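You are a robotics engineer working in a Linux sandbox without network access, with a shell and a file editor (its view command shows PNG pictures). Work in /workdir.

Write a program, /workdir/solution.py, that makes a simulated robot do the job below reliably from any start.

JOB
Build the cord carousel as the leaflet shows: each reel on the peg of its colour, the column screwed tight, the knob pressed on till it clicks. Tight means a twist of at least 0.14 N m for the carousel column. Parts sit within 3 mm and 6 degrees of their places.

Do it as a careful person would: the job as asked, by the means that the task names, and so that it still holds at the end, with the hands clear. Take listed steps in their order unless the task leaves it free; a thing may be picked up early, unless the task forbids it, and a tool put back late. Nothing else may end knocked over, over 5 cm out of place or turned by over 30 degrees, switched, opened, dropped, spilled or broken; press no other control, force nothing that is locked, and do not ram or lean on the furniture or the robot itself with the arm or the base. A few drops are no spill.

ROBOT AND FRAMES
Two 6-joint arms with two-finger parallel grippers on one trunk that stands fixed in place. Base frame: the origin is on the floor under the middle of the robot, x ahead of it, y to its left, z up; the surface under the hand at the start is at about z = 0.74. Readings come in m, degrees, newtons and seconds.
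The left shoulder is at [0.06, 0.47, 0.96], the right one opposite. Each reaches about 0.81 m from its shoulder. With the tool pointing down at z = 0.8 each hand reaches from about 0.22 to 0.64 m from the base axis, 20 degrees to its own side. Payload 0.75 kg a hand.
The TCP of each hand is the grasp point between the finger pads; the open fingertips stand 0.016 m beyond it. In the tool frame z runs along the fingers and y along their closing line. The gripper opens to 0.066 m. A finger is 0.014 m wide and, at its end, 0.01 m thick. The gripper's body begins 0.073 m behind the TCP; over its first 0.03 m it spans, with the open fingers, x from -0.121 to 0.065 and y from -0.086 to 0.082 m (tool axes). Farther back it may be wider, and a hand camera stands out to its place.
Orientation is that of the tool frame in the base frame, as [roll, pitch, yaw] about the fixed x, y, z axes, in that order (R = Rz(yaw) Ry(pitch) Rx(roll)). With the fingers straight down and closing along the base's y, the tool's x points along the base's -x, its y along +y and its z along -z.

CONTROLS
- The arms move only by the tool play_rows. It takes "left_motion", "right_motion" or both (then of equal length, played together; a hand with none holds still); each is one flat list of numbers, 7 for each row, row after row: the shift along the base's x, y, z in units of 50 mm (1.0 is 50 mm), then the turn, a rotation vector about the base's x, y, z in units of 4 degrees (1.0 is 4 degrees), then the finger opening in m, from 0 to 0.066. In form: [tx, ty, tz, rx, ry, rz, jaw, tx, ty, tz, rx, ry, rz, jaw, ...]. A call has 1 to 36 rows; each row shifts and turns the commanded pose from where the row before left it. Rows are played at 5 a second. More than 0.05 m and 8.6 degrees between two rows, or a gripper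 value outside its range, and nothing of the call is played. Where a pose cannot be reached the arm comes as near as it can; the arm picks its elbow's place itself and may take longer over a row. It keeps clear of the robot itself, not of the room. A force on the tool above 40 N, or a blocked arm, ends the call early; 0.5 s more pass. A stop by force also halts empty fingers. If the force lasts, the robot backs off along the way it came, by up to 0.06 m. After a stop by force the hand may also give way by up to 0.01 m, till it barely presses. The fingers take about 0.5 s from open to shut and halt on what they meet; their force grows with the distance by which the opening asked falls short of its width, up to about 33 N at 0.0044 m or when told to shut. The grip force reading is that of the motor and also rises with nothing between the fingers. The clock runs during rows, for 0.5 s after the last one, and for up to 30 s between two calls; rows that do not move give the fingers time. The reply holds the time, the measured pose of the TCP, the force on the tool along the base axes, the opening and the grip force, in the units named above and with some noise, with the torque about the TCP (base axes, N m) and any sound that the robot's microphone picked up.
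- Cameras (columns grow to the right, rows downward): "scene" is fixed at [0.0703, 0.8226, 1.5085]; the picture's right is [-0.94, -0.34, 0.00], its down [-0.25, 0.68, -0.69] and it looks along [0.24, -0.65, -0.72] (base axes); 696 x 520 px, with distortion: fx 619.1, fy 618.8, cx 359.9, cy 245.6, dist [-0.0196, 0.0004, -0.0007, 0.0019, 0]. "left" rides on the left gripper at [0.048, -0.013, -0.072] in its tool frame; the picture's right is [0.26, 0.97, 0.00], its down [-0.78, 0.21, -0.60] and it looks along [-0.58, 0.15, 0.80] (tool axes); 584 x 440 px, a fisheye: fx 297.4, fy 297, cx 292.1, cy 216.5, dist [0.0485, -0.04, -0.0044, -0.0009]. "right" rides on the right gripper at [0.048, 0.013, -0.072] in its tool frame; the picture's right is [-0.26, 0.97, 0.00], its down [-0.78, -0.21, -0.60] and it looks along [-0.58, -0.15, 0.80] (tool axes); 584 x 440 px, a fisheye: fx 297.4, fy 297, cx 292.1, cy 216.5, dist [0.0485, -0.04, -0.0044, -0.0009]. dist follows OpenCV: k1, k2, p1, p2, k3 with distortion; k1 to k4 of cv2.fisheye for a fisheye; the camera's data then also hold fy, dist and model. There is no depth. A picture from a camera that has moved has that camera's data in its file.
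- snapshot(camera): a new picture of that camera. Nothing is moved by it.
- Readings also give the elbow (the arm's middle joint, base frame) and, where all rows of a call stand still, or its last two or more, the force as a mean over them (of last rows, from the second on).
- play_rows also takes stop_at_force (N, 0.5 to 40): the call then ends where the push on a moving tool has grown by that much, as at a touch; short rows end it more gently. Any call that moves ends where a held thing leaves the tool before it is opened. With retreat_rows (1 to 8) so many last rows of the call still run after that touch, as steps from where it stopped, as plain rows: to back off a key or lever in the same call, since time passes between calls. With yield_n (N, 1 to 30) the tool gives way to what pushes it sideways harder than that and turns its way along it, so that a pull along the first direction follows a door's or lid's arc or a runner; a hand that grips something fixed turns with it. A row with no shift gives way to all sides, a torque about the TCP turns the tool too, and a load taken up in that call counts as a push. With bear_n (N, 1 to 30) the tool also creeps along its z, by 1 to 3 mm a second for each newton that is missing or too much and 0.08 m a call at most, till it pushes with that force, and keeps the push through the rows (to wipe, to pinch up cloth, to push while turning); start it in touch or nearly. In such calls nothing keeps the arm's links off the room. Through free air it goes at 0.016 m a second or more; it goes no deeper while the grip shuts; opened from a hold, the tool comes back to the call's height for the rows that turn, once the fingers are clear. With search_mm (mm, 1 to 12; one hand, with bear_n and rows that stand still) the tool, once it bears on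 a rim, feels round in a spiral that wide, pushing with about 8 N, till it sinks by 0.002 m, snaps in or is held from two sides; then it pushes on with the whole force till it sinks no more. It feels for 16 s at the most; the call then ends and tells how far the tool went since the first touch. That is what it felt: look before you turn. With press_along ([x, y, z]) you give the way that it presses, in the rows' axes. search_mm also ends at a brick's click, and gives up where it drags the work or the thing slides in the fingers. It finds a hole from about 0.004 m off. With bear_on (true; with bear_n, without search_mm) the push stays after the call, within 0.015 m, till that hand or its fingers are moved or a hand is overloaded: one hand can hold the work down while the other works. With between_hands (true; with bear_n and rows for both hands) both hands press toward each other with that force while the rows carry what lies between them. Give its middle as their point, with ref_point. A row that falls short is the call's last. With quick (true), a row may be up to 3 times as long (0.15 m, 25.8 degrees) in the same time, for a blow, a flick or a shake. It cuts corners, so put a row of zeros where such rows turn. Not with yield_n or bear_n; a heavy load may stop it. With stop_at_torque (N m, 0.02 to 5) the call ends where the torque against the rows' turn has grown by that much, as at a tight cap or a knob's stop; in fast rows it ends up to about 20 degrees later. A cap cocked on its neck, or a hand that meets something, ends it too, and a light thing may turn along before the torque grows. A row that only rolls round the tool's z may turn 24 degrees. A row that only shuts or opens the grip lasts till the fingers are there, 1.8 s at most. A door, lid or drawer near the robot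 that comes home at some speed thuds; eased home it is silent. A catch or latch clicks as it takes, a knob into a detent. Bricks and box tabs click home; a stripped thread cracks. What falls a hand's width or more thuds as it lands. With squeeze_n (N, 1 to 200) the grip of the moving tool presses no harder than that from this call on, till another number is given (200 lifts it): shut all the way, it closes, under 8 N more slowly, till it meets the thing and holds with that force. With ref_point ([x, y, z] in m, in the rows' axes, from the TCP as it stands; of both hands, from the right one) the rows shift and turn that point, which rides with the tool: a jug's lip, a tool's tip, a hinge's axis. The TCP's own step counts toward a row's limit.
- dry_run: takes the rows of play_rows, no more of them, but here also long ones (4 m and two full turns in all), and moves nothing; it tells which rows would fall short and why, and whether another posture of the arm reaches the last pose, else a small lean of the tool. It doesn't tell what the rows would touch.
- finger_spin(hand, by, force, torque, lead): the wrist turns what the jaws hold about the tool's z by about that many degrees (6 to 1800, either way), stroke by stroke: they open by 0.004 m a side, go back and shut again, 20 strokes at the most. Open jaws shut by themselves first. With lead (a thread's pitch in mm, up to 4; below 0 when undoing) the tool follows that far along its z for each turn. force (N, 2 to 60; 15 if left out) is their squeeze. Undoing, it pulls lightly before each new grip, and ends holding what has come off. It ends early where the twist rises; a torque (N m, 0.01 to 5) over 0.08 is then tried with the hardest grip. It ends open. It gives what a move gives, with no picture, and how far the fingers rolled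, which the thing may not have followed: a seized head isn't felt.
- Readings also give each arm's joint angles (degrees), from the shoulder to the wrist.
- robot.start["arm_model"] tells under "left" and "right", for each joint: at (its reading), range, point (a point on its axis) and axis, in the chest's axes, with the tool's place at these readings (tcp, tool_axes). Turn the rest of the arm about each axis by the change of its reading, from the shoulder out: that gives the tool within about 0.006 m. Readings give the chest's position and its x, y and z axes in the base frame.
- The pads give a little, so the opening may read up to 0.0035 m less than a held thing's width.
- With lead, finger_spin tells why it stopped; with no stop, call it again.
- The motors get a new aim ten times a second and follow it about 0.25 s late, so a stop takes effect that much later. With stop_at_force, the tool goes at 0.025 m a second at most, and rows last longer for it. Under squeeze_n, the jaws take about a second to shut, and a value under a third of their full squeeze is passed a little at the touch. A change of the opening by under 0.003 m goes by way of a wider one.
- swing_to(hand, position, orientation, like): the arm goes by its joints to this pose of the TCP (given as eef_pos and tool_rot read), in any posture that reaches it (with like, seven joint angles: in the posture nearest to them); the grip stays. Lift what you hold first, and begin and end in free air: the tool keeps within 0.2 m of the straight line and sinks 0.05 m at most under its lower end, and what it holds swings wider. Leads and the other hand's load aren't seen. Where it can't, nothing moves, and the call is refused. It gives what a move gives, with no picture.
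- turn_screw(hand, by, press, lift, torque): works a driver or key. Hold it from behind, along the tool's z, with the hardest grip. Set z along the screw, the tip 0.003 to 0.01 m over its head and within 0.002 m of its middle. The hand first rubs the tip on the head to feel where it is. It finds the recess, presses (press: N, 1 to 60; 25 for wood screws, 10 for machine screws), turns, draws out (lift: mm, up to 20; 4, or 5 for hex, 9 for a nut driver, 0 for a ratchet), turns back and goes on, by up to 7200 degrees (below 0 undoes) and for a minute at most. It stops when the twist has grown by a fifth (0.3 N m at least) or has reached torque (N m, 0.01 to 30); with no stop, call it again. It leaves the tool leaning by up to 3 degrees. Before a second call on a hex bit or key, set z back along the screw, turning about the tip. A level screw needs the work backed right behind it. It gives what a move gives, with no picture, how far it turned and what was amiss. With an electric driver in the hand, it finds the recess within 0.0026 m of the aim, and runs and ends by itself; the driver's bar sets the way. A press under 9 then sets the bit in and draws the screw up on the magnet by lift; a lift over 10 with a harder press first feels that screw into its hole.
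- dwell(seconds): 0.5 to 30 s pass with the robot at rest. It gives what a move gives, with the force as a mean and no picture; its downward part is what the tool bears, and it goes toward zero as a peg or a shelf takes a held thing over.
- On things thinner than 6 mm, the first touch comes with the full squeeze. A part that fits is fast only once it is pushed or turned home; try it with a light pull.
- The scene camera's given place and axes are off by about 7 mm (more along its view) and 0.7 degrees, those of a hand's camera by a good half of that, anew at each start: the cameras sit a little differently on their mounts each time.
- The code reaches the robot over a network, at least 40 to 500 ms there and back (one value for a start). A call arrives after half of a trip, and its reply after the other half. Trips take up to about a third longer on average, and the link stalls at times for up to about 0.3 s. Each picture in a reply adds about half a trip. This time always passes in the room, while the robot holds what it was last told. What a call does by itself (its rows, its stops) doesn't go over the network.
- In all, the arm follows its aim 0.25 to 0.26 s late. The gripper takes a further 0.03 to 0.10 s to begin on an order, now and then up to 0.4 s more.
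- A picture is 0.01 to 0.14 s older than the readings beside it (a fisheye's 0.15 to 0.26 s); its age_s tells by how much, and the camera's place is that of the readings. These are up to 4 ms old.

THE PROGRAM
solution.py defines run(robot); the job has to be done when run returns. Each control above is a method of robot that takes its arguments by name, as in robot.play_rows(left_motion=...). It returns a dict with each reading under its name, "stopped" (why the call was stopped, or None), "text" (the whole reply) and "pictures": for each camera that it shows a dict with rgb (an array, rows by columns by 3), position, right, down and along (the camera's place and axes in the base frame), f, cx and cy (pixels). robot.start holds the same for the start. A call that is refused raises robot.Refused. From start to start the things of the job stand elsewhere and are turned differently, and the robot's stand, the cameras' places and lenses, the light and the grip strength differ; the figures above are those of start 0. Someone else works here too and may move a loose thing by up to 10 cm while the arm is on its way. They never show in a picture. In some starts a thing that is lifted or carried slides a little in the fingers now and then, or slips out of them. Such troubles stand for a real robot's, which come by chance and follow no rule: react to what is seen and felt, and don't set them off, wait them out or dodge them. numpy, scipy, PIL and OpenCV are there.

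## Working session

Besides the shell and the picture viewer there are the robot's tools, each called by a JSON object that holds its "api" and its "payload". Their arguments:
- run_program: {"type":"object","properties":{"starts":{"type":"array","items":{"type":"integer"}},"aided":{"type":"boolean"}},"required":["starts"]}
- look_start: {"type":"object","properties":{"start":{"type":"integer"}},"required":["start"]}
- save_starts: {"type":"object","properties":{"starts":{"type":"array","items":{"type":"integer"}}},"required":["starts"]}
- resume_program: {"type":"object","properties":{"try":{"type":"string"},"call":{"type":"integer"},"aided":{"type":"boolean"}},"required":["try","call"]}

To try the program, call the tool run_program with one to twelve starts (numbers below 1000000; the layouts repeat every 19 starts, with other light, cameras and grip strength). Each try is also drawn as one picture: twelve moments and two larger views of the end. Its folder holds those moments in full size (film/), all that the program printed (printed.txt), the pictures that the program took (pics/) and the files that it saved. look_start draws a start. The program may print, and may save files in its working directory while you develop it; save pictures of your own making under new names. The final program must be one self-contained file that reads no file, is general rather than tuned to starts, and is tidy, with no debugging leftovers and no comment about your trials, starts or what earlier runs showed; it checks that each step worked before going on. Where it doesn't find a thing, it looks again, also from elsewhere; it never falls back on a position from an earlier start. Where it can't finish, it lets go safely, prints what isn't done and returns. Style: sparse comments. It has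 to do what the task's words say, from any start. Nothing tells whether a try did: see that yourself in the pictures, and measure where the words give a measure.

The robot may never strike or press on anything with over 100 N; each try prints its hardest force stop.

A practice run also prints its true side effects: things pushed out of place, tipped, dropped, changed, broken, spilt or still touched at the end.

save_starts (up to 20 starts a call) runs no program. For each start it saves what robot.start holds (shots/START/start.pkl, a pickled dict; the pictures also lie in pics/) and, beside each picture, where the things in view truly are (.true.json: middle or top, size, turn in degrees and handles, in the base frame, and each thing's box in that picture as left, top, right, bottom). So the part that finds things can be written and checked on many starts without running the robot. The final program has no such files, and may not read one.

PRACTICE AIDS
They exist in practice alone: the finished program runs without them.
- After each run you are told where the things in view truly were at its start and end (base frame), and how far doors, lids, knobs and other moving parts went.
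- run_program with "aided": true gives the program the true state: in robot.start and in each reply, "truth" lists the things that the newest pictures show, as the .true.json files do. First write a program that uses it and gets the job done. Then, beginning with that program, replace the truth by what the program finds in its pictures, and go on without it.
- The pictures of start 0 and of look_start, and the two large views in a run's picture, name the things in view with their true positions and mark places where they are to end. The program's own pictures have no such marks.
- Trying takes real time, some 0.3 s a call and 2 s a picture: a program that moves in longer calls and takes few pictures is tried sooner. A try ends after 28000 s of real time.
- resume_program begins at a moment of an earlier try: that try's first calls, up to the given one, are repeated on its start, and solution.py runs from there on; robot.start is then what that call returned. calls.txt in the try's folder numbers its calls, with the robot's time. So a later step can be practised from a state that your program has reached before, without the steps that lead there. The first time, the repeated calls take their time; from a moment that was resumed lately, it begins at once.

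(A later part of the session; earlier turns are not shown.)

```bash
cd /workdir && cat src/e_plan.py src/d_views.py dev.py x4.py x7.py ed.py rep.sh build.py
```

```text
# ---------------------------------------------------------------- planning

# Width at the grip, lowest point of the fingers over the part's underside, grip point along the tool's z.
GRIPS = {"ring": (0.036, 0.0015, 0.011), "large": (0.028, 0.0095, 0.011), "small": (0.028, 0.0095, 0.011),
         "reel": (0.049, 0.016, 0.004), "column": (0.012, 0.059, 0.004), "knob": (0.033, 0.014, 0.004)}
WIDE, LOOSE = 0.017, 0.01
TILTS = (0, 8, 16, 23, 30, 36, 42, 48, 55, -10, -20, -34, -42)
# The gripper's rail, the housing on its far side, the camera and the wrist, as balls in the tool frame.
BODY = np.array([(x, y, z, 10) for x in range(-32, 21, 13) for y in range(-77, 78, 14) for z in (-82, -96)]
                + [(x, y, z, 15) for x in range(-108, -40, 15) for y in (-14, 0, 14) for z in (-105, -125)]
                + [(54, y, -80, 16) for y in (-13, 0, 13)] + [(38, 0, -92, 16)]
                + [(0, 0, z, 42) for z in range(-125, -201, -25)]) / 1000
POSTS = {kind: [(r, z) for r, z in shape if r > 0 and (shape >= (r, z)).all(1).sum() == 1] for kind, shape in SHAPE.items()}


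def grasp(part, heading, tilt):
    """The tool's pose that holds a part, with heading and tilt as if the part were stood up the shortest way."""
    _, low, deep = GRIPS[part.kind]
    R, B = tool(heading, tilt), swing(UP, part.R[:, 2])
    return part.p + B @ ((low - (0.016 - deep) * R[2, 2] + 0.007 * abs(R[2, 0])) * UP - R @ [0.0015, 0, deep]), B @ R


def backed(kind, p, R, by=0.014):
    """The tool drawn back from a grasp till its fingertips are that far above the part."""
    way = UP - R[:, 2]
    return p + way / way[2] * (SHAPE[kind][:, 1].max() - GRIPS[kind][1] + by), R


def tool_balls(jaw):
    fingers = [(x, side * (jaw / 2 + y), z, 0) for z, x0, x1, y0, y1 in FINGER
               for x in np.linspace(x0, x1, 3) for y in (y0, y1) for side in (-1, 1)]
    return np.vstack([fingers, BODY])


def part_balls(part):
    """A held part as balls in its own frame."""
    a = np.radians(np.arange(0, 360, 10 if part.radius > 0.05 else 45))
    return np.vstack([np.c_[r * np.cos(a), r * np.sin(a), 0 * a + z, 0 * a]
                      for r in np.arange(SHAPE[part.kind][:2, 0].max(), 0, -0.02) for z in (0, min(part.height, 0.034))])


class Room:
    """What the arms keep clear of: the parts as round posts, and the leaflet that leans back behind them."""

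    def __init__(self, parts, wall, floor=TABLE, target=None):
        rows, self.leaning, self.wall = [(0, 0, 0, 1)], [], wall
        for part in parts:
            if part.lean() < 3:
                rows += [(*p[:2], r, p[2] + z) for kind, p in part.pieces() for r, z in POSTS[kind]]
            else:
                low = GRIPS[part.kind][1] if part is target else 0
                posts = [(*((p - part.p) @ part.R)[:2], r, z) for kind, p in part.pieces() for r, z in POSTS[kind] if z > low]
                self.leaning.append((part.p, part.R, np.array(posts)))
        self.posts = np.array([row for row in rows if row[3] > floor])

    def gap(self, hand, p, R, balls):
        def distance(c, posts, bottom):
            out = np.hypot(c[:, :1] - posts[:, 0], c[:, 1:2] - posts[:, 1]) - posts[:, 2]
            over = np.maximum(c[:, 2:] - posts[:, 3], bottom - c[:, 2:])
            return np.where((out > 0) & (over > 0), np.hypot(out, over), np.maximum(out, over)).min(1, initial=1)

        wrist = p - HAND * R[:, 2]
        forearm = wrist + np.outer([0.15, 0.3], hand.elbow(hand.joints(p, R)) - wrist)
        c, r = np.vstack([p + balls[:, :3] @ R.T, forearm]), np.r_[balls[:, 3], 0.035, 0.035]
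        gaps = [distance(c, self.posts[norm(self.posts[:, :2] - p[:2], axis=1) < 0.3], 0), c[:, 2] - TABLE + (r == 0),
                np.maximum((self.wall - c[:, 0]) * 0.89 + (c[:, 2] - TABLE) * 0.45, c[:, 2] - TABLE - 0.28)]
        gaps += [distance((c - origin) @ axes, posts, 0) for origin, axes, posts in self.leaning]
        return (np.min(gaps, 0) - r).min()


def awkwardness(hand, p, R):
    """The cost of the tool's lean and of its heading beyond the arm's own."""
    lean, beyond = np.degrees(np.arccos(np.clip(-R[2, 2], -1, 1))), wrap(bearing(R[:, 1]) - 90 - hand.heading(p))
    return (lean / 20) ** 2 + (beyond / 70) ** 2 if lean < 59 and abs(beyond) < 125 else np.inf


def best_stance(hand, part, poses, room, spare, rise):
    """The cheapest of these poses in which the hand can be on a part and raise it, as (cost, pose), or None."""
    best, balls = (np.inf, None), tool_balls(GRIPS[part.kind][0] + spare)
    for cost, (q, R) in sorted(((awkwardness(hand, *pose), pose) for pose in poses), key=lambda option: option[0]):
        if cost >= best[0]:
            break
        lift = max(0, TABLE + 0.001 - q[2] - (balls[:, :3] @ R[2])[balls[:, 3] == 0].min())
        q = q + lift * UP
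        hover = backed(part.kind, q, R)[0]
        slack = min(hand.slack(at, R) for at in (q, hover, q + rise * UP))
        if lift > 0.005 or slack < 0 or hand.berth(q, R, BODY) < 0:
            continue
        gap = min(room.gap(hand, at, R, balls) for at in (q, (q + hover) / 2, hover, q + rise * UP))
        cost += max(0, 1 - slack / 12) ** 2 * 2 + max(0, 0.008 - gap) * 1000
        if gap > 0.004 and cost < best[0]:
            best = cost, (q, R)
    return best if best[1] else None


def stances(hand, part, parts, wall, spare, rise, tilts=TILTS):
    """The best stance at a part for each tilt of the tool against the part's axis."""
    room = Room(parts, wall, TABLE if part.lean() > 3 else part.p[2] + GRIPS[part.kind][1] - 0.0005, part)
    headings = hand.heading(part.p) + np.arange(-180, 180, 12)
    found = {tilt: best_stance(hand, part, [grasp(part, heading, tilt) for heading in headings], room, spare, rise)
             for tilt in tilts}
    return {tilt: stance for tilt, stance in found.items() if stance}


def pairing(takes, puts):
    """The cheapest cost, hand, tilt and two poses that serve both ends of a move, or None."""
    return min(((takes[hand][tilt][0] + cost, hand, tilt, takes[hand][tilt][1], pose)
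                for hand in puts for tilt, (cost, pose) in puts[hand].items() if tilt in takes[hand]),
               key=lambda plan: plan[0], default=None)


def least_cost(hand, p, ways):
    """A quick guess at the cost of a move between p and a place that the hand has these stances for."""
    tilt = np.degrees(np.arcsin(np.clip((norm(p[:2] - hand.shoulder[:2]) - 0.57) / HAND, 0, 1)))
    return min((cost + (t / 20) ** 2 for t, (cost, _) in ways.items() if t >= tilt or tilt == 0), default=np.inf)


def route(hand, goal, room, balls, step):
    """The lowest clear way to a pose: up, round the shoulder (drawn in if need be) and down."""
    start, best = (hand.p, hand.R), (-np.inf, None)
    ends = [room.gap(hand, *pose, balls) for pose in (start, goal)]
    low = (min if hand.held else max)(start[0][2], goal[0][2])
    for rise, pull in sorted(np.ndindex(20, 4), key=lambda way: way[0] + 2.5 * way[1]):
        tops = [(np.r_[p[:2], max(p[2], low + 0.015 * rise)] - 0.04 * pull * rz(hand.heading(p))[:, 0], R) for p, R in (start, goal)]
        corners, poses, margin = [start, *tops, goal], [], 0
        for k in range(3):
            if k == 1 or norm(corners[k + 1][0] - corners[k][0]) > 1e-4:
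                leg = hand.path(corners[k], corners[k + 1], 0.018, k == 1)
                wanted = 0.02 if k == 1 else min(0.02, ends[k // 2] - 0.002)
                if (min(hand.slack(*pose) for pose in leg) < min(-2, hand.slack(*start), hand.slack(*goal)) - 1
                        or k == 1 and min(hand.berth(*pose, BODY) for pose in leg) < min(0, hand.berth(*start, BODY)) - 0.003):
                    margin = -np.inf
                    break
                wants = [min(wanted, *(end - 0.002 + 0.3 * norm(pose[0] - p) for end, (p, _) in zip(ends, (start, goal))))
                         for pose in leg]
                margin = min(margin, *(room.gap(hand, *pose, balls) - want for pose, want in zip(leg, wants)))
                poses += poses[-1:] + hand.path(corners[k], corners[k + 1], step, k == 1)
        if margin >= 0:
            return poses
        best = max(best, (margin, poses), key=lambda way: way[0])
    if best[0] < -0.012:
        raise Trouble("there is no clear way for the arm")
    return best[1]

# x, y, z of the tool, its heading beyond the arm's own, its tilt
SURVEY = {
    "right": [(0.26, 0.0, 0.99, -40, -10), (0.36, 0.0, 0.95, 40, 20), (0.44, -0.14, 0.97, 40, 35),
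              (0.37, -0.11, 0.91, 70, -10), (0.5, -0.21, 0.98, 10, -10), (0.5, -0.12, 0.99, -30, 20),
              (0.42, -0.08, 0.96, -70, 25), (0.42, -0.26, 0.98, -70, -10), (0.31, -0.23, 0.99, -30, -15),
              (0.18, -0.22, 0.95, 0, -10), (0.41, -0.35, 0.99, -10, -15)],
    "left": [(0.3, 0.19, 0.93, 40, -10), (0.31, 0.03, 0.99, 50, -15), (0.46, 0.05, 0.97, 70, 25),
             (0.39, 0.14, 0.96, -40, 25), (0.45, 0.18, 0.96, -60, 30), (0.46, 0.34, 1.0, 0, -20),
             (0.49, 0.44, 0.99, 30, -20), (0.44, 0.43, 0.95, 30, 35), (0.46, 0.43, 0.95, -30, 15),
             (0.29, 0.4, 0.99, -20, -10), (0.26, 0.46, 0.99, 10, -20)],
}

import pickle, time, traceback
np.set_printoptions(precision=1,suppress=True,linewidth=200)
LOG=[]; OUT=open('notes.txt','w'); CALLS=[0,0.0,0]
class Spy:
    def __init__(s,r): s.r=r; s.start=r.start; s.Refused=r.Refused; LOG.append(('start',{},r.start))
    def __getattr__(s,n):
        def f(**k):
            x=getattr(s.r,n)(**k); LOG.append((n,k,x)); CALLS[0]+=1; CALLS[1]=x.get('t',CALLS[1])
            if n=='snapshot':
                CALLS[2]+=1
                LOG[-1]=(n,k,dict(x,pictures={c:{**p,'rgb':cv2.imencode('.png',p['rgb'])[1]} for c,p in x['pictures'].items()}))
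            elif n!='dry_run':
                t=x['text']; w=[l for l in t.split('\n') if any(a in l.lower() for a in ('sound','heard','click','thud','crack','out of reach'))]
                if x['stopped'] or w: note('!',n,x['stopped'],' | '.join(w)[:250])
            return x
        return f
def state(job): return dict(parts=[(p.kind,p.p,p.R,p.colour,list(p.pegs),set(p.loaded),p.fitted,list(p.axial)) for p in job.parts],top=job.parts.index(job.top),ground=job.ground,errors=[h.errors for h in job.hands],table=[h.table_colour for h in job.hands],wall=job.wall,steps=list(job.steps),flags=[(p.lost,p.astray) for p in job.parts])
def note(what,*a):
    if what=='survey': LOG.append(('state',state(a[0]),None)); a=[' '.join(f'{p.colour or p.kind}:{p.p[0]*1000:.0f},{p.p[1]*1000:.0f}' for p in a[0].parts)]
    elif a and isinstance(a[0],Job):
        job,view,part,was,*rest=a; LOG.append(('fit',dict(state(job),what=what,index=job.parts.index(part),was=was,pic=CALLS[2]),None))
        R=view.hand.R if what=='inspect' else np.eye(3)
        a=[f'p{CALLS[2]}',part,R.T@(part.p-was[0])*1000,R.T@turn_of(part.R@was[1].T),*[tuple(round(float(x),2) for x in r) if isinstance(r,tuple) else r for r in rest]]
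    print(CALLS[0],round(CALLS[1]),what,*[x.side if isinstance(x,Hand) else round(float(x),2) if isinstance(x,float) else x for x in a],file=OUT,flush=True)
def dump():
    e=LOG[0]; LOG[0]=(e[0],e[1],dict(e[2],pictures={c:{**p,'rgb':cv2.imencode('.png',p['rgb'])[1]} for c,p in (e[2].get('pictures') or {}).items()}))
    pickle.dump(LOG,open('log.pkl','wb'))
def restore(job,run,call=1e9):
    n=0
    for e in pickle.load(open(f'/workdir/runs/{run}/log.pkl','rb')):
        if e[0] in('fit','state'): S=e[1]
        elif e[0]!='start':
            n+=1
            if n>call: break
    job.parts=[]
    for kind,p,R,colour,pegs,loaded,fitted,axial in S['parts']:
        q=Part(kind,p,R,colour); q.pegs,q.loaded,q.fitted,q.axial=pegs,loaded,fitted,axial; job.parts.append(q)
    job.steps=S.get('steps',job.steps)
    for q,f in zip(job.parts,S.get('flags',[])): q.lost,q.astray=f
    job.wall,job.top,job.ground=S['wall'],job.parts[S['top']],S['ground']
    for h,e,t in zip(job.hands,S['errors'],S['table']): h.errors=e; h.table_colour=t; h.read(h.reply); h.aim=h.forward(h.q-h.lags(h.q).mean(0))
def brief(r,side): return {a.replace(side+'_',''):b for a,b in r.items() if a not in('text','pictures','truth') and not a.startswith(('right' if side=='left' else 'left','chest')) and 'elbow' not in a}
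def extra(r): return ' | '.join(l for l in r['text'].split('\n') if not l.startswith(('left','right','chest','t:')))
def true(robot,hand,name): return [(t['centre'],t['yaw'],t['foot_top_z']) for t in robot.snapshot(camera=hand.side)['truth'] if name in t['name']]
def run(robot):
    robot=Spy(robot); job=Job(robot)
    try: job.survey(); job.build(); print('done')
    except Trouble as e: print('TROUBLE',e)
    except Exception: print(traceback.format_exc()[-600:])
    finally: job.withdraw(); dump()
CHANCE={'reel':.5,'ring':.5,'knob':.7,'column':.6,'large':.4,'small':.4}
def inject(job,seed):
    rng=np.random.default_rng(seed); tried=set(); plain=Hand.rows
    def rows(hand,rows,**k):
        part=hand.held
        if part and len(rows)>=10 and not k and str(part) not in tried:
            tried.add(str(part))
            if rng.random()<CHANCE[part.kind]:
                n=rng.integers(2,len(rows)-2); rows=[list(r) for r in rows[:n+3]]+[[0]*7]*4
                for r in rows[n:n+3]: r[6]=min(OPEN,GRIPS[part.kind][0]+.006)
                note('drop',str(part),n)
        return plain(hand,rows,**k)
    Hand.rows=rows
def run(robot):
    robot=Spy(robot); job=Job(robot); inject(job,int(robot.start['left_eef_pos'][0]*1e4))
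    try: job.survey(); job.build(); print('done')
    except Trouble as e: print('TROUBLE',e)
    except Exception: print(traceback.format_exc()[-600:])
    finally: job.withdraw(); dump()
def sub(f,*pairs):
    f='/workdir/src/'+[x for x in __import__('os').listdir('/workdir/src') if x.startswith(f)][0]
    s=open(f).read()
    for a,b in zip(pairs[::2],pairs[1::2]):
        assert s.count(a)==1,(f,a,s.count(a)); s=s.replace(a,b)
    open(f,'w').write(s)
def between(f,a,b,new):
    f='/workdir/src/'+[x for x in __import__('os').listdir('/workdir/src') if x.startswith(f)][0]
    s=open(f).read(); assert s.count(a)==1,a; i=s.index(a); j=s.index(b,i+1) if b else len(s); open(f,'w').write(s[:i]+new+s[j:])
cd /workdir; date; n=${1:-$(ls runs | tail -1 | cut -c1-3)}
for d in runs/$n*; do echo == $d $(tail -1 $d/printed.txt | cut -c1-100); grep -E " (!|setback|felt|drop|found|lay${2}) " $d/notes.txt | grep -v -E 'heard: snap|thud' | sed 's/; the commanded pose.*//; s/found p\([0-9]*\) \([a-z ]*\)\[\([^]]*\)\] \[[^]]*\]/found p\1 \2[\3]/; s/setback the //; s/ is not where it should be/ GONE/; s/ slipped out of the fingers/ SLIP/' | cut -c1-130; grep twists $d/notes.txt | tail -1; done
import glob,re
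s=''.join(open(f).read() for f in sorted(glob.glob('/workdir/src/*.py')))
s=re.sub(r' *finally:\n *note\(.*\n','',s)
s=re.sub(r'(?m)^ *note\(.*\n','',s)
assert 'note(' not in s
compile(s,'s','exec'); open('/workdir/solution.py','w').write(s); print(s.count('\n'),'lines')
```

```bash
cd /workdir && sed -n 1,330p src/c_see.py
```

```text
# ---------------------------------------------------------------- parts

# Turned profiles as (radius, height) in mm. A third number of 1 marks a corner that shows only
# as an outline, 2 one that does not show.
PROFILES = {
    "foot": [(77.4, 1), (77.4, 12.7), (20, 21.5, 2), (6, 22, 2), (6, 54), (3.9, 56, 2), (3.9, 68.4), (3, 69.3, 1),
             (0, 69.3, 2)],
    "ring": [(18, 0), (18, 10), (6.6, 10)],
    "large": [(96, 0), (96, 8), (14, 8), (14, 24), (6.2, 24)],
    "small": [(90, 0), (90, 8), (14, 8), (14, 24), (6.2, 24)],
    "peg": [(15, 8), (15, 29.6, 1), (13.3, 33.9, 1), (0, 33.9, 2)],
    "reel": [(16.2, 0.2), (24, 1), (23.9, 44.5, 2), (24.5, 44.6), (24.5, 46, 1), (16.2, 46)],
    "column": [(4.2, 0), (14, 0), (14, 43.5, 2), (18, 50, 1), (18, 56), (6, 56), (6, 92, 1), (4.6, 93.5), (0, 93.5, 2)],
    "knob": [(6.2, 0), (12.6, 0), (12.6, 9.5, 2), (16.6, 17.7, 1), (16.6, 35, 1), (13, 41, 1), (0, 42, 2)],
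}
SHAPE = {kind: np.array([c[:2] for c in profile]) / 1000 for kind, profile in PROFILES.items()}
CORNER = {kind: np.array([(*c, 0)[2] for c in profile]) for kind, profile in PROFILES.items()}
PEG_CIRCLE, PLATE = 0.063, 0.008
TIERS = {"large": ("red", "orange", "yellow", "pink", "white"), "small": ("green", "teal", "blue", "purple", "black")}
# Finger sections along the tool's z: z, x from, x to, y from and y to beyond half the opening.
FINGER = np.array([(16, -2, 4, 0, 2), (0, -7, 8, 1, 8), (-20, -15, 12, 3, 17), (-32, -20, 15, 4.5, 22),
                   (-40, -23, 18, 5, 23), (-48, -26, 25, 6, 24), (-58, -30, 25, 7, 25),
                   (-73, -36, 12, 8.5, 27)]) / 1000


class Part:
    """A part: p is the middle of its underside, R's z its axis and, on a turntable, R's x the first peg."""

    def __init__(self, kind, p, R=None, colour=None):
        self.kind, self.colour = kind, colour
        self.p = np.array(p, float)
        self.R = np.eye(3) if R is None else R
        self.radius, self.height = SHAPE[kind].max(0)
        self.pegs, self.loaded, self.axial = [], set(), []
        self.fitted = self.lost = self.astray = False

    def __str__(self):
        return {"reel": f"{self.colour} reel", "large": "large turntable", "small": "small turntable"}.get(
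            self.kind, self.kind)

    def peg(self, k):
        return self.p + self.R @ rz(72 * k) @ [PEG_CIRCLE, 0, 0]

    def pieces(self):
        """The part itself, what is fitted along its axis, and its pegs or the reels on them."""
        return ([(self.kind, self.p)] + [(kind, np.r_[self.p[:2], z]) for kind, z in self.axial]
                + [("reel", self.peg(k) + PLATE * self.R[:, 2]) if k in self.loaded else ("peg", self.peg(k))
                   for k in range(5 * (self.kind in TIERS))])

    def lean(self):
        return np.degrees(np.arccos(np.clip(self.R[2, 2], -1, 1)))

    def middle(self):
        return self.p + self.R[:, 2] * self.height / 2

    def flip(self):
        self.p, self.R = self.p + self.R[:, 2] * self.height, self.R @ rx(180)

    def placed(self, p, R=None):
        """A copy of the part that stands upright at a place, or is astray there in the pose given."""
        twin = copy(self)
        twin.p, twin.astray = np.array(p, float), R is not None
        twin.R = R if twin.astray else swing(self.R[:, 2], UP) @ self.R
        return twin


def contour(kind, eyes, step):
    """For eyes (n x 3) in a turned piece's frame: points and tangents of its corners and outlines, and which show."""
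    shape, (x, y, high) = SHAPE[kind], eyes.T[..., None]
    far, toward = np.hypot(x, y) + 1e-9, np.arctan2(y, x)
    side = np.diff(shape, axis=0)
    normal = np.c_[side[:, 1], -side[:, 0]] / norm(side, axis=1)[:, None]
    rows = []
    for k, (r, z) in enumerate(shape):
        if CORNER[kind][k] < 2:
            a = np.linspace(0, 2 * np.pi, int(np.clip(2 * np.pi * r / step, 10, 140)), endpoint=False)
            faces = sum(n[0] * (far * np.cos(a - toward) - r) + n[1] * (high - z) > 0 for n in normal[max(k - 1, 0):k + 1])
            rows.append(np.broadcast_arrays(r, z, a, 0, 0, 1, faces == 1 if CORNER[kind][k] else faces > 0))
    for (r, z), (dr, dz), n in zip(shape, side, normal):
        count = round(dz / step)
        if n[0] > 0.2 and count:
            t, grazing = (np.arange(count) + 0.5) / count, (r - n[1] / n[0] * (high - z)) / far
            for a in toward + np.multiply.outer([-1, 1], np.arccos(np.clip(grazing, -1, 1))):
                rows.append(np.broadcast_arrays(r + t * dr, z + t * dz, a, -n[1], n[0], 0, abs(grazing) < 1))
    r, z, a, out, up, around, shows = np.concatenate(rows, axis=2)
    c, s = np.cos(a), np.sin(a)
    return np.stack([r * c, r * s, z], -1), np.stack([out * c - around * s, out * s + around * c, up], -1), shows > 0


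def shaded(points, eye, kind):
    """Which points a turned piece hides from the eye, all in the piece's own frame."""
    hidden, ray, skin = np.zeros(len(points), bool), eye - points, 4e-4
    rise = np.where(abs(ray[:, 2]) < 1e-9, 1e-9, ray[:, 2])
    for (r0, z0), (r1, z1) in zip(SHAPE[kind], SHAPE[kind][1:]):
        if z1 - z0 < 2.2 * skin:
            continue
        ends = (np.array([[z0 + skin], [z1 - skin]]) - points[:, 2]) / rise
        first, last = np.maximum(ends.min(0), 0), np.minimum(ends.max(0), 1)
        slope = (r1 - r0) / (z1 - z0)
        r, dr = r0 - skin + slope * (points[:, 2] - z0), slope * rise
        a = (ray[:, :2] ** 2).sum(1) - dr**2
        b = (points[:, :2] * ray[:, :2]).sum(1) - r * dr
        c = (points[:, :2] ** 2).sum(1) - r**2
        t = np.array([first, last, np.clip(-b / np.where(abs(a) < 1e-12, 1e-12, a), first, np.maximum(first, last))])
        hidden |= (last > first) & ((a * t * t + 2 * b * t + c).min(0) < 0)
    return hidden


# ---------------------------------------------------------------- pictures

def edge_field(image, blur, floor):
    """Twice the angle of each edge as a complex number, of length near 1 on any clear edge."""
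    image = cv2.GaussianBlur(image, (0, 0), blur)
    gx, gy = cv2.Sobel(image, -1, 1, 0, scale=1 / 8), cv2.Sobel(image, -1, 0, 1, scale=1 / 8)
    xx, yy, xy = (cv2.transform(product, np.ones((1, 3))) for product in (gx * gx, gy * gy, gx * gy))
    return ((xx - yy + 2j * xy) / (xx + yy + floor)).astype(np.complex64)


class View:
    """A picture of a hand's fisheye camera."""

    def __init__(self, hand, picture):
        self.hand, self.opening = hand, hand.opening
        self.image = picture["rgb"].astype(np.float32)
        self.f, self.c = np.array([picture["f"], picture["fy"]]), np.array([picture["cx"], picture["cy"]])
        self.k = np.array(picture["dist"])
        R = camera_axes(picture) @ hand.mount[1].T
        self.q = hand.inverse(picture["position"] - R @ hand.mount[0], R)
        self.fix = np.zeros(6)
        self.fields = {}
        self.place()
        self.mask()

    def place(self):
        p, R = self.hand.camera(self.q)
        self.p, self.R = p + self.fix[:3] / 1000, turn(self.fix[3:]) @ R

    def mask(self, margin=5):
        """Marks the pixels clear of the fingers and of the lens's rim."""
        p, R = self.hand.lens()
        clear = np.zeros(self.image.shape[:2], np.uint8)
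        cv2.circle(clear, self.c.astype(int).tolist(), 303, 1, -1)
        for side in (-1, 1):
            rims = [self.pixels((np.array([(x, side * (self.opening / 2 + y), z) for x in np.linspace(x0, x1, 4)
                                           for y in (y0, y1)]) - p) @ R) for z, x0, x1, y0, y1 in FINGER]
            for a, b in zip(rims, rims[1:]):
                cv2.fillConvexPoly(clear, cv2.convexHull(np.vstack([a, b]).astype(np.int32)), 0)
        disc = cv2.getStructuringElement(cv2.MORPH_ELLIPSE, (2 * margin + 1,) * 2)
        self.clear = cv2.erode(clear, disc, borderType=cv2.BORDER_CONSTANT, borderValue=0) > 0
        self.fields = {}

    def pixels(self, X):
        off = np.hypot(X[..., 0], X[..., 1]) + 1e-12
        t = np.arctan2(off, X[..., 2])
        t2, k = np.minimum(t, 1.2) ** 2, self.k
        return X[..., :2] * (t * (1 + t2 * (k[0] + t2 * (k[1] + t2 * (k[2] + t2 * k[3])))) / off)[..., None] * self.f + self.c

    def project(self, points):
        return self.pixels((points - self.p) @ self.R)

    def at(self, layer, uv):
        return layer[np.clip(uv[..., 1] + 0.5, 0, len(layer) - 1).astype(int),
                     np.clip(uv[..., 0] + 0.5, 0, layer.shape[1] - 1).astype(int)]

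    def field(self, blur):
        if blur not in self.fields:
            self.fields[blur] = edge_field(self.image, blur, 40 / blur) * self.clear
        return self.fields[blur]

    def sees(self, points, parts):
        """Which points are in the clear of the picture and not behind a part."""
        seen = self.at(self.clear, self.project(points))
        rays = (points - self.p) / norm(points - self.p, axis=1)[:, None]
        for part in parts:
            for kind, p in part.pieces():
                r, h = SHAPE[kind].max(0)
                middle = p + part.R[:, 2] * h / 2 - self.p
                near = seen & (middle @ middle - (rays @ middle) ** 2 < r * r + h * h / 4)
                if near.any():
                    seen[near] = ~shaded((points[near] - p) @ part.R, (self.p - p) @ part.R, kind)
        return seen

    def outline(self, parts, scene, spacing=4):
        """The parts' edges that should show: points, pixels, normals and the index of the part."""
        rows = [np.zeros((0, 7))]
        for index, part in enumerate(parts):
            for kind, p in part.pieces():
                if norm(p - self.p) < 0.6:
                    points, along, shows = contour(kind, [self.p - p] @ part.R, spacing * norm(p - self.p) / self.f[0])
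                    rows.append(np.c_[p + points[shows] @ part.R.T, along[shows] @ part.R.T, np.full(shows.sum(), index)])
        rows = np.vstack(rows)
        rows = rows[self.sees(rows[:, :3], scene)]
        uv = self.project(rows[:, :3])
        along = self.project(rows[:, :3] + 1e-4 * rows[:, 3:6]) - uv
        return rows[:, :3], uv, along[:, ::-1] * [1, -1] / norm(along, axis=1)[:, None], rows[:, 6].astype(int)

    def edges(self, uv, normals, reach):
        """How far along each normal the likeliest edge lies, and its contrast."""
        steps = np.arange(-reach - 1.5, reach + 1.6, 0.5)
        line = uv[:, None] + steps[:, None] * normals[:, None]
        across = (normals[:, ::-1] * [-1, 1])[:, None]
        profile = sum(cv2.remap(self.image, (line + k * across).astype(np.float32), None, cv2.INTER_CUBIC,
                                borderMode=cv2.BORDER_REPLICATE) for k in (-1.2, 0, 1.2))
        slope = norm(profile[:, 4:] + profile[:, 3:-1] - profile[:, 1:-3] - profile[:, :-4], axis=2) / 9
        a, b, c, steps = slope[:, :-2], slope[:, 1:-1], slope[:, 2:], steps[3:-3]
        merit = ((b >= a) & (b >= c)) * np.sqrt(b) * np.exp(-0.5 * (steps / reach) ** 2)
        best = np.arange(len(uv)), merit.argmax(1)
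        a, b, c = a[best], b[best], c[best]
        return steps[best[1]] + 0.5 * np.clip(0.5 * (a - c) / np.minimum(a - 2 * b + c, -1e-6), -0.5, 0.5), b * (merit[best] > 0)


def camera_axes(picture):
    u, _, vt = np.linalg.svd(np.array([picture["right"], picture["down"], picture["along"]]).T)
    return u @ vt


def match(views, part, scene):
    """How well the pictures show a part's edges (about 0 for clutter, 1 at best), and on how many points."""
    scores = [np.zeros(0)]
    for view in views:
        _, uv, n, _ = view.outline([part], scene)
        scores.append((view.at(view.field(1.0), uv) * (n[:, 0] - 1j * n[:, 1]) ** 2).real)
    scores = np.concatenate(scores)
    return scores.sum() / (len(scores) + 10), len(scores)


def seek(views, part, scene, spread):
    """Moves a part to where its edges match best. Spread: mm along and degrees about three axes (6 x n)."""
    lines = [(view, *view.outline([part], scene, 7)) for view in views]
    rng, best = np.random.default_rng(0), np.zeros((1, spread.shape[1]))
    for scale, blur, count in ((1, 2.0, 1200), (0.3, 2.0, 400), (0.15, 1.0, 300), (0.07, 1.0, 200)):
        tries = np.vstack([best, np.resize(best, (count, best.shape[1])) + scale * rng.normal(size=(count, best.shape[1]))])
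        x = tries @ spread.T
        turns = Rotation.from_rotvec(x[:, 3:], degrees=True).as_matrix()
        merit = -0.3 * (tries**2).sum(1)
        for view, points, _, n, _ in lines:
            uv = view.project((points - part.p) @ turns.transpose(0, 2, 1) + part.p + x[:, None, :3] / 1000)
            merit = merit + (view.at(view.field(blur), uv) @ (n[:, 0] - 1j * n[:, 1]) ** 2).real
        best = tries[np.argsort(-merit)[:16]]
    x = spread @ best[0]
    part.p, part.R = part.p + x[:3] / 1000, turn(x[3:]) @ part.R


ARM_SPREAD = np.array([1.5, 1.5, 2, 4, 3, 3] + [7] * 3 + [0.4] * 3 + [3] * 3 + [0.4] * 3)
VIEW_SPREAD = np.array([0.25] * 3 + [0.06] * 3)


def adjust(views, parts, scene, spreads, hands=(), reaches=(3, 2, 1.5)):
    """Least squares on edges: moves the parts within their spreads and, if hands are given, calibrates them."""
    starts = np.cumsum([0] + [s.shape[1] for s in spreads] + [18] * len(hands) + [6] * len(views) * bool(hands))
    blocks = [slice(a, b) for a, b in zip(starts, starts[1:])]
    x = np.zeros(starts[-1])
    for hand, block in zip(hands, blocks[len(parts):]):
        x[block] = hand.errors / ARM_SPREAD
    for reach in reaches:
        H, b = np.eye(len(x)), -x
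        for v, view in enumerate(views):
            points, uv, n, index = view.outline(parts, scene)
            if not len(points):
                continue
            offset, contrast = view.edges(uv, n, reach)
            shift = np.stack([((view.project(points + 1e-5 * e) - uv) * n).sum(1) * 100 for e in np.eye(3)], 1)

            def slopes(centre, rows=slice(None)):
                return np.c_[shift[rows], np.radians(np.cross(points[rows] - centre, shift[rows]) * 1000)]

            J = np.zeros((len(uv), len(x)))
            for i in np.unique(index):
                J[index == i, blocks[i]] = slopes(parts[i].p, index == i) @ spreads[i]
            if hands:
                hand = view.hand
                p, R = hand.camera(view.q)
                moved = [hand.camera(view.q, hand.errors + 1e-3 * e) for e in np.diag(ARM_SPREAD)]
                chain = np.array([[*(a - p) * 1000, *turn_of(A @ R.T)] for a, A in moved]).T * 1000
                J[:, blocks[len(parts) + hands.index(hand)]] = -slopes(view.p) @ chain
                J[:, blocks[len(parts) + len(hands) + v]] = -slopes(view.p) * VIEW_SPREAD
            weight = np.clip((contrast - 4) / 20, 0, 1) / (1 + (4 * offset / reach) ** 2)
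            H, b = H + J.T @ (J * weight[:, None]), b + J.T @ (weight * offset)
        step = np.linalg.solve(H, b)
        x = x + step
        for part, spread, block in zip(parts, spreads, blocks):
            d = spread @ step[block]
            part.p, part.R = part.p + d[:3] / 1000, turn(d[3:]) @ part.R
        for hand, block in zip(hands, blocks[len(parts):]):
            hand.errors = x[block] * ARM_SPREAD
        for view, block in zip(views, blocks[len(parts) + len(hands):]):
            view.fix = x[block] * VIEW_SPREAD
            view.place()


def sliding(part, mm, degrees=0):
    """The spread of a part that stands level, or of one that is astray in any pose."""
    if part.astray:
        turns = np.diag([1, 1, part.kind in TIERS]) * np.degrees(mm / 1000 / max(part.radius, 0.03))
        return np.vstack([np.c_[mm * np.eye(3), np.radians(np.cross((part.R @ turns).T, part.p - part.middle())).T * 1000],
                          np.c_[np.zeros((3, 3)), part.R @ turns]])
    return np.diag([mm, mm, 0, 0, 0, degrees])[:, [0, 1, 5][:2 + (part.kind in TIERS and degrees > 0)]]


# ---------------------------------------------------------------- search

CELL = 0.0015
GRID = np.stack(np.meshgrid(0.12 + CELL * np.arange(464), -0.52 + CELL * np.arange(832), indexing="ij"), -1)
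BLOCKS = cv2.resize(GRID, None, fx=1 / 8, fy=1 / 8, interpolation=cv2.INTER_AREA)
# The height of a part's plainest circles, and their radii.
CIRCLES = {"foot": (0.0127, 0.0774), "large": (0.008, 0.096), "small": (0.008, 0.09), "reel": (0.046, 0.0245, 0.0162),
           "ring": (0.01, 0.018, 0.0066), "column": (0.055, 0.018), "knob": (0.033, 0.0168)}


def circle_votes(view, kind, level=TABLE):
    """For each cell of the table: how well a part's circles show there, and what share of them is in view."""
    height, *radii = CIRCLES[kind]
    n, out = int(radii[0] / CELL) + 3, np.zeros((2, *GRID.shape[:2]), np.float32)
    points = np.dstack([BLOCKS, np.full(BLOCKS.shape[:2], level + height)])
    uv = view.project(points).astype(np.float32)
    steep = ((view.p[2] - points[..., 2]) / norm(points - view.p, axis=2) > 0.45) & view.at(view.clear, uv)
    if not steep.any():
        return out
    rows, cols = (slice(max(k.min() - 1 - n // 16, 0), k.max() + 2 + n // 16) for k in np.nonzero(steep))
    uv = cv2.resize(uv[rows, cols], None, fx=8, fy=8)
    seen = cv2.remap(view.clear.astype(np.float32), uv, None, cv2.INTER_NEAREST)
    seen *= cv2.resize(cv2.dilate(steep[rows, cols].astype(np.float32), None), None, fx=8, fy=8)
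    field = edge_field(cv2.remap(view.image, uv, None, cv2.INTER_LINEAR), 1.0, 40) * seen
    z = np.arange(-n, n + 1) + 1j * np.arange(-n, n + 1)[:, None]
    ring = sum(np.exp(-((abs(z) - r / CELL) / 0.8) ** 2) for r in radii)
    ring, angle = ring / ring.sum(), 2 * np.angle(z)
    layers = [cv2.filter2D(layer, -1, ring * weight, borderType=cv2.BORDER_CONSTANT)
              for layer, weight in ((field.real, np.cos(angle)), (field.imag, np.sin(angle)), (seen, 1))]
```

```bash
cd /workdir && ls runs | tail -30; ls runs/020* | head -30
```

```text
013_start3
014_start0
015_start1
016_start13
016_start14
016_start15
016_start16
016_start17
016_start18
016_start4
016_start6
017_start14
018_start0
018_start11
018_start5
018_start9
019_start1
019_start12
019_start2
019_start4
020_start100
020_start101
020_start102
020_start103
020_start104
020_start105
020_start106
020_start107
020_start108
020_start109
runs/020_start100:
calls.txt
film.png
notes.txt
printed.txt
solution.py

runs/020_start101:
calls.txt
film.png
log.pkl
notes.txt
printed.txt
solution.py

runs/020_start102:
calls.txt
film.png
notes.txt
printed.txt
solution.py

runs/020_start103:
calls.txt
film.png
notes.txt
printed.txt
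solution.py

runs/020_start104:
```

```bash
cd /workdir && head -50 runs/020_start101/notes.txt | cut -c1-170; for d in runs/020*; do echo == $d; awk '/ plan ring/{f=1} / plan large/{f=0} f' $d/notes.txt | grep -E " (down|felt|settled) " | head -8| cut -c1-100; done
```

```text
49 85 survey pink:376,-265 black:367,-364 green:308,185 yellow:284,343 red:388,-112 purple:298,440 orange:399,221 blue:258,-260 teal:398,380 white:259,9 foot:406,49 small
49 85 plan ring (4.6, 'left', 23)
51 121 sight p23 ring [-0.8 -0.3  0. ] [0. 0. 0.] (0.82, 147.0)
53 123 sight p24 ring [ 0.2 -0.3  0. ] [0. 0. 0.] (0.76, 177.0)
53 123 grasp left [-0.8  0.8 -0.2]
54 125 shut left 34.7
56 127 inspect p25 ring [-0.5  0.9 -2.1] [ 0.2 -0.2 -0.1] (0.78, 0.73)
58 133 inspect p26 ring [ 0.  -0.1  0.6] [ 0.1 -0.2 -0.1] (0.78, 0.74)
58 133 sight p26 foot [ 2.5 -0.3  0. ] [0. 0. 0.] (0.53, 129.0)
61 137 inspect p27 ring [-0.2  0.1  0.1] [ 0.1 -0.1 -0.1] (0.8, 0.76)
61 137 over left [-0.2  0.5  4.2]
61 137 settled left [-0.2  0.5  4.2]
62 138 down left [-0.2  0.5 37.2] 39 [0.2, -1.2, 3.7]
63 140 down left [-1.1 -1.2 28. ] 25 [-3.4, 3.1, 9.2]
64 141 down left [-0.7 -1.5 27. ] 16 [-9.0, 10.0, 22.7]
65 159 ! play_rows stopped in row 3 (left hand): it sank and bears again, or is held from two sides; the commanded pose is now the measured one 
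66 160 felt left [-2.  -0.3  2.2]
67 161 down left [-1.6 -0.3  2.1] -2 [-15.9, 17.5, 13.1]
68 162 down left [-1.3 -0.5  1.8] -5 [-12.0, 13.9, 21.1]
69 163 ! play_rows stopped in row 3 (left hand): the force on the tool passed its limit at 40 N (the readings are from after the stop); the commanded pose is now the meas
70 164 setback the left arm was held up: stopped in row 3 (left hand): the force on the tool passed its limit at 40 N (the readings are from after the stop); the commande
71 169 ! play_rows stopped in row 21 (left hand): the force on the tool passed its limit at 40 N (the readings are from after the stop); the commanded pose is now the mea
72 170 setback the left arm was held up: stopped in row 21 (left hand): the force on the tool passed its limit at 40 N (the readings are from after the stop); the command
73 172 ! play_rows stopped in row 3 (left hand): the force on the tool passed its limit at 46 N (the readings are from after the stop); the commanded pose is now the meas
74 172 setback the left arm was held up: stopped in row 3 (left hand): the force on the tool passed its limit at 46 N (the readings are from after the stop); the commande
75 174 ! play_rows stopped in row 3 (left hand): the force on the tool passed its limit at 45 N (the readings are from after the stop); the commanded pose is now the meas
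76 175 setback the left arm was held up: stopped in row 3 (left hand): the force on the tool passed its limit at 45 N (the readings are from after the stop); the commande
77 176 ! play_rows stopped in row 3 (left hand): the force on the tool passed its limit at 54 N (the readings are from after the stop); the commanded pose is now the meas
78 177 setback the left arm was held up: stopped in row 3 (left hand): the force on the tool passed its limit at 54 N (the readings are from after the stop); the commande
79 178 ! play_rows stopped in row 3 (left hand): the force on the tool passed its limit at 57 N (the readings are from after the stop); the commanded pose is now the meas
80 179 setback the left arm was held up: stopped in row 3 (left hand): the force on the tool passed its limit at 57 N (the readings are from after the stop); the commande
81 180 ! play_rows stopped in row 3 (left hand): the force on the tool passed its limit at 52 N (the readings are from after the stop); the commanded pose is now the meas
82 181 setback the left arm was held up: stopped in row 3 (left hand): the force on the tool passed its limit at 52 N (the readings are from after the stop); the commande
83 182 ! play_rows stopped in row 3 (left hand): the force on the tool passed its limit at 61 N (the readings are from after the stop); the commanded pose is now the meas
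84 183 setback the left arm was held up: stopped in row 3 (left hand): the force on the tool passed its limit at 61 N (the readings are from after the stop); the commande
85 185 ! play_rows stopped in row 3 (left hand): the force on the tool passed its limit at 54 N (the readings are from after the stop); the commanded pose is now the meas
86 186 setback the left arm was held up: stopped in row 3 (left hand): the force on the tool passed its limit at 54 N (the readings are from after the stop); the commande
87 187 ! play_rows stopped in row 3 (left hand): the force on the tool passed its limit at 55 N (the readings are from after the stop); the commanded pose is now the meas
88 188 setback the left arm was held up: stopped in row 3 (left hand): the force on the tool passed its limit at 55 N (the readings are from after the stop); the commande
89 189 ! play_rows stopped in row 3 (left hand): the force on the tool passed its limit at 53 N (the readings are from after the stop); the commanded pose is now the meas
90 190 setback the left arm was held up: stopped in row 3 (left hand): the force on the tool passed its limit at 53 N (the readings are from after the stop); the commande
91 192 ! play_rows stopped in row 3 (left hand): the force on the tool passed its limit at 50 N (the readings are from after the stop); the commanded pose is now the meas
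92 192 setback the left arm was held up: stopped in row 3 (left hand): the force on the tool passed its limit at 50 N (the readings are from after the stop); the commande
93 194 ! play_rows stopped in row 3 (left hand): the force on the tool passed its limit at 51 N (the readings are from after the stop); the commanded pose is now the meas
94 195 setback the left arm was held up: stopped in row 3 (left hand): the force on the tool passed its limit at 51 N (the readings are from after the stop); the commande
95 196 ! play_rows stopped in row 3 (left hand): the force on the tool passed its limit at 46 N (the readings are from after the stop); the commanded pose is now the meas
96 197 setback the left arm was held up: stopped in row 3 (left hand): the force on the tool passed its limit at 46 N (the readings are from after the stop); the commande
97 198 ! play_rows stopped in row 3 (left hand): the force on the tool passed its limit at 48 N (the readings are from after the stop); the commanded pose is now the meas
98 199 setback the left arm was held up: stopped in row 3 (left hand): the force on the tool passed its limit at 48 N (the readings are from after the stop); the commande
99 201 ! play_rows stopped in row 3 (left hand): the force on the tool passed its limit at 51 N (the readings are from after the stop); the commanded pose is now the meas
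== runs/020_start100
63 154 settled left [ 0.2 -0.1  3.9]
64 156 down left [ 0.3 -0.8 40.8] 39 [1.8, -2.3, 3.1]
65 157 down left [ 0.7 -0.5 30.1] 29 [0.9, -1.0, 4.0]
66 159 down left [ 0.3 -0.1 17.4] 18 [-3.9, 2.9, 1.3]
67 160 down left [ 0.6 -0.4  6.3] 5 [1.6, -0.9, 2.5]
68 162 down left [ 0.6 -0.6  0.3] -2 [-5.3, 5.1, 8.1]
== runs/020_start101
61 137 settled left [-0.2  0.5  4.2]
62 138 down left [-0.2  0.5 37.2] 39 [0.2, -1.2, 3.7]
63 140 down left [-1.1 -1.2 28. ] 25 [-3.4, 3.1, 9.2]
64 141 down left [-0.7 -1.5 27. ] 16 [-9.0, 10.0, 22.7]
66 160 felt left [-2.  -0.3  2.2]
67 161 down left [-1.6 -0.3  2.1] -2 [-15.9, 17.5, 13.1]
68 162 down left [-1.3 -0.5  1.8] -5 [-12.0, 13.9, 21.1]
== runs/020_start102
63 138 settled left [-0.5 -0.2  3.4]
64 139 down left [-0.6  0.1 38.3] 39 [-1.0, 0.5, 3.5]
65 140 down left [-0.2  0.5 25.3] 26 [0.3, 1.0, 2.3]
66 142 down left [-0.4 -0.1 13.1] 13 [-7.0, 4.9, 5.0]
67 143 down left [-0.1  0.   1.2] 1 [-1.3, 1.2, 4.3]
== runs/020_start103
64 134 settled left [-0.3 -0.5  3.4]
65 136 down left [ 0.4  0.7 40.3] 39 [0.8, -0.8, 3.2]
66 137 down left [-0.3 -0.5 30.5] 28 [-2.4, 3.1, 3.1]
67 138 down left [-0.3  0.  19.3] 18 [-0.6, 0.0, 2.3]
68 139 down left [-0.6  0.1  7.3] 7 [-3.8, 5.9, 2.9]
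69 140 down left [-0.5 -0.5 -0.2] -2 [-2.4, 3.1, 3.9]
== runs/020_start104
65 150 settled left [ 0.2 -1.   4.5]
66 152 down left [ 0.8 -1.  41.1] 40 [1.4, -0.7, 2.9]
67 153 down left [ 0.5 -0.5 31.3] 29 [-0.6, 0.6, 5.9]
68 154 down left [ 0.6 -0.1 20.6] 19 [1.0, -0.6, 3.3]
69 156 down left [-0.  -0.5  9.9] 9 [3.2, -1.7, 3.7]
70 157 down left [ 0.7 -0.4 -0.5] -2 [1.9, -1.0, 6.7]
== runs/020_start105
62 134 settled right [-0.6 -0.2  4.6]
63 135 down right [-1.1  0.7 40.9] 40 [1.8, 2.5, 2.8]
64 136 down right [-0.1  0.7 29.7] 29 [0.8, 3.1, 2.9]
65 138 down right [-0.2  0.5 19.6] 18 [1.2, 1.8, 2.6]
66 139 down right [-0.2  0.7  9.2] 8 [1.7, 2.6, 2.6]
67 140 down right [-0.6  0.3  0.2] -2 [-1.7, -2.6, 4.8]
== runs/020_start106
61 147 settled left [0.4 0.1 5.3]
62 149 down left [ 0.1  0.  41.1] 41 [0.7, -1.7, 3.8]
63 150 down left [ 0.2 -0.2 30.4] 29 [1.6, -1.8, 2.6]
64 152 down left [ 0.3 -0.2 19.4] 18 [1.5, -1.4, 2.7]
65 153 down left [ 0.3 -0.5  8.6] 7 [1.8, -1.8, 3.9]
66 155 down left [ 0.2 -0.2 -0.5] -2 [0.9, -2.2, 6.4]
== runs/020_start107
64 135 settled left [-0.4 -0.2  2.8]
65 136 down left [-0.4 -0.3 38.5] 38 [-0.1, -0.9, 3.8]
66 137 down left [ 0.5  0.1 27.4] 27 [1.5, -1.8, 3.9]
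67 139 down left [ 0.5  0.4 16. ] 15 [2.2, -2.0, 4.2]
68 140 down left [ 0.6 -0.1  4.5] 4 [2.8, -2.1, 2.4]
69 141 down left [ 1.1 -0.4  0. ] -2 [-8.1, 6.9, 4.2]
== runs/020_start108
63 144 settled left [-0.2 -0.1  3.8]
64 145 down left [-0.7  0.2 38.7] 39 [0.9, -0.2, 2.2]
65 146 down left [ 0.  -0.  25.9] 27 [1.7, -0.5, 3.5]
66 148 down left [-0.5 -0.5 13.1] 14 [0.7, -2.6, 3.7]
67 149 down left [-0.5  0.7  0.4] 1 [0.0, -1.4, 3.8]
== runs/020_start109
63 150 settled left [-0.5  0.1  5.2]
64 152 down left [-0.3 -0.7 39.1] 41 [-1.7, 1.6, 3.1]
65 153 down left [ 1.3 -0.6 26.9] 27 [1.3, -1.9, 2.2]
66 155 down left [ 0.7 -0.4 14.3] 15 [-2.5, 1.6, 1.9]
67 156 down left [ 0.5 -0.4  3.2] 2 [1.8, -0.4, 3.0]
68 157 down left [ 0.9 -0.3  0.2] -2 [-4.9, 5.2, 6.9]
```

```bash
cd /workdir && for d in runs/020*; do echo == $d; awk '/ plan knob/{f=1} f' $d/notes.txt | grep -E " (down|felt|settled|plan|inspect|sight|!) " | tail -n +5| cut -c1-100 | cut -d' ' -f3- | head -24; done | sed 's/play_rows //; s/down [a-z]* /d/'
```

```text
== runs/020_start100
inspect p128 knob [ 0.5  0.1 -2. ] [-0.2 -1.2  0.2] (0.67, 0.62)
sight p128 small turntable [-0.3 -0.   0. ] [0.  0.  1.8] (0.66, 679.0)
inspect p129 knob [-0.2 -0.1  0.3] [ 0.1 -1.5 -0.1] (0.64, 0.59)
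settled left [-0.2 -0.3  4.2]
d[ 2.4 -3.1 14.1] 5 [0.5, 0.2, 13.4]
d[ 3.1 -3.6 13.9] 2 [-1.3, 2.1, 13.3]
felt left [10.8 -2.6 14. ]
d[ 5.1 -0.4 14.2] 2 [10.4, -6.3, 3.7]
d[ 5.6 -1.5 13.7] -2 [-0.3, 4.1, 16.8]
inspect p130 knob [-0.1  0.2 -0.2] [-0.3  0.2  0.2] (0.7, 0.66)
sight p130 small turntable [0.1 0.  0. ] [0.  0.  0.2] (0.65, 677.0)
inspect p131 knob [-0.2 -0.6  0.3] [ 0.2 -0.3 -0.2] (0.63, 0.57)
settled left [-0.  -0.4  4.4]
d[ 0.7  0.1 11.8] 5 [-2.8, 4.8, 12.5]
d[ 1.  -1.  10.3] 0 [-8.3, 8.7, 14.2]
! stopped in row 3 (left hand): it sank and bears again, or is held from two side
felt left [ 0.2 -0.1  1.3]
== runs/020_start101
== runs/020_start102
inspect p128 knob [ 0.7 -0.2  0.6] [ 0.5  0.9 -0.3] (0.61, 0.58)
sight p128 small turntable [-0.1  0.1  0. ] [0. 0. 1.] (0.65, 623.0)
inspect p129 knob [-0.2  0.1 -0.6] [-0.4  0.4  0.3] (0.58, 0.56)
settled left [-0.   0.5  3.1]
d[-0.3 -0.3  5. ] 4 [2.1, -0.8, 3.9]
! None heard: snap
d[ 0.  -0.5  0.3] -2 [-2.7, 1.5, 6.3]
== runs/020_start103
inspect p121 knob [-0.2  0.2 -0.3] [ 0.1 -2.  -0. ] (0.64, 0.62)
sight p121 small turntable [-1.   0.6  0. ] [0. 0. 1.] (0.67, 675.0)
inspect p122 knob [ 0.  -0.3 -0. ] [-0.1  0.3  0. ] (0.5, 0.47)
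settled left [-0.3 -0.1  3.7]
d[ 0.9 -0.5 11.5] 4 [-4.2, 5.7, 13.9]
d[ 1.9 -1.6  9.9] -1 [-3.3, 5.4, 16.5]
! stopped in row 3 (left hand): it sank and bears again, or is held from two sides
felt left [ 1.1 -0.2  1.1]
== runs/020_start104
inspect p137 knob [ 0.2 -0.  -0.4] [-0.   0.1  0. ] (0.62, 0.55)
sight p137 small turntable [0.2 0.4 0. ] [0.  0.  2.3] (0.71, 657.0)
inspect p138 knob [-0.  -0.2 -0.1] [ 0.5 -0.4 -0.1] (0.5, 0.43)
settled left [-0.2  0.1  3.1]
! None heard: snap
d[-1.3  0.3  1.1] 4 [11.2, -10.9, 9.6]
== runs/020_start105
inspect p131 knob [ 0.1  0.3 -0.1] [ 0.4 -0.5 -0.1] (0.67, 0.63)
sight p131 small turntable [ 0.4 -0.4  0. ] [0.  0.  1.3] (0.69, 609.0)
inspect p132 knob [ 0.1  0.  -0.3] [-0.1  0.   0. ] (0.69, 0.64)
settled right [-0.4 -0.5  2.6]
d[ 0.7  1.4 12.9] 3 [-0.5, -1.2, 11.9]
d[ 1.1  2.8 10.6] 1 [0.7, 3.0, 11.7]
d[0.2 1.8 2.8] -1 [1.7, 4.2, 7.9]
d[0.2 1.8 2.3] -2 [2.5, 4.9, 6.9]
d[0.3 1.8 2. ] -5 [-0.2, 1.5, 8.7]
d[0.6 1.7 1.1] -8 [-1.3, -1.7, 12.5]
d[0.8 2.  1. ] -11 [-1.3, -1.2, 17.4]
! None heard: snap
d[0.9 2.1 0.9] -14 [-1.2, -0.6, 17.6]
== runs/020_start106
inspect p122 knob [ 2.4 -0.5 -0.5] [-0.1  1.3 -0. ] (0.71, 0.66)
sight p122 small turntable [-0.2  0.3  0. ] [ 0.   0.  -0.4] (0.78, 589.0)
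inspect p123 knob [-1.8 -0.1 -1.2] [-0.1 -1.6 -0. ] (0.65, 0.65)
settled left [ 0.4 -0.5  3.2]
d[ 0.7 -1.   4.5] 4 [1.4, -1.7, 3.5]
! None heard: snap
d[ 0.8 -0.9  2.1] -2 [5.1, -5.5, 12.9]
d[ 1.  -1.1  2. ] -5 [2.5, -3.2, 15.6]
d[ 1.2 -1.3  2. ] -8 [1.2, -0.9, 20.4]
== runs/020_start107
inspect p126 knob [ 0.1  0.2 -1.4] [-0.1 -2.8  0. ] (0.7, 0.65)
sight p126 small turntable [0.1 0.1 0. ] [0.  0.  0.1] (0.71, 583.0)
inspect p127 knob [ 0.3  0.3 -0. ] [-0.2  0.7 -0. ] (0.56, 0.53)
settled left [ 1.7 -1.4  3.8]
d[ 1.6 -1.7 13.7] 4 [4.9, -4.6, 17.5]
d[ 2.6 -2.7 13.7] 2 [2.3, -3.2, 19.6]
! stopped in row 3 (left hand): it sank and bears again, or is held from two sides
felt left [0.2 0.2 1. ]
== runs/020_start108
inspect p117 knob [ 0.6 -0.2  0.3] [ 0.2 -0.4 -0.1] (0.64, 0.59)
sight p117 small turntable [-0.6  0.4  0. ] [0.  0.  0.1] (0.67, 599.0)
inspect p118 knob [0.2 0.5 0.6] [-0.4  0.5  0.1] (0.56, 0.51)
settled left [-0.4 -0.5  3.1]
d[0.1 0.8 2.8] 4 [1.9, -2.9, 3.9]
! None heard: snap
d[0.4 1.1 0.5] -2 [-0.9, 1.4, 9.8]
== runs/020_start109
inspect p144 knob [ 0.7 -0.1 -0.4] [ 0.9 -0.1 -0.4] (0.6, 0.55)
sight p144 small turntable [-0.6 -0.2  0. ] [0.  0.  0.2] (0.63, 591.0)
inspect p145 knob [-0.8 -0.5  1. ] [ 0.2  0.  -0.1] (0.53, 0.47)
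settled left [-0.2  0.2  3.7]
d[-0.3 -0.2  4.2] 4 [1.8, -0.2, 4.8]
! None heard: snap
d[-0.1 -0.6  0.5] -2 [-3.7, 1.5, 6.1]
```

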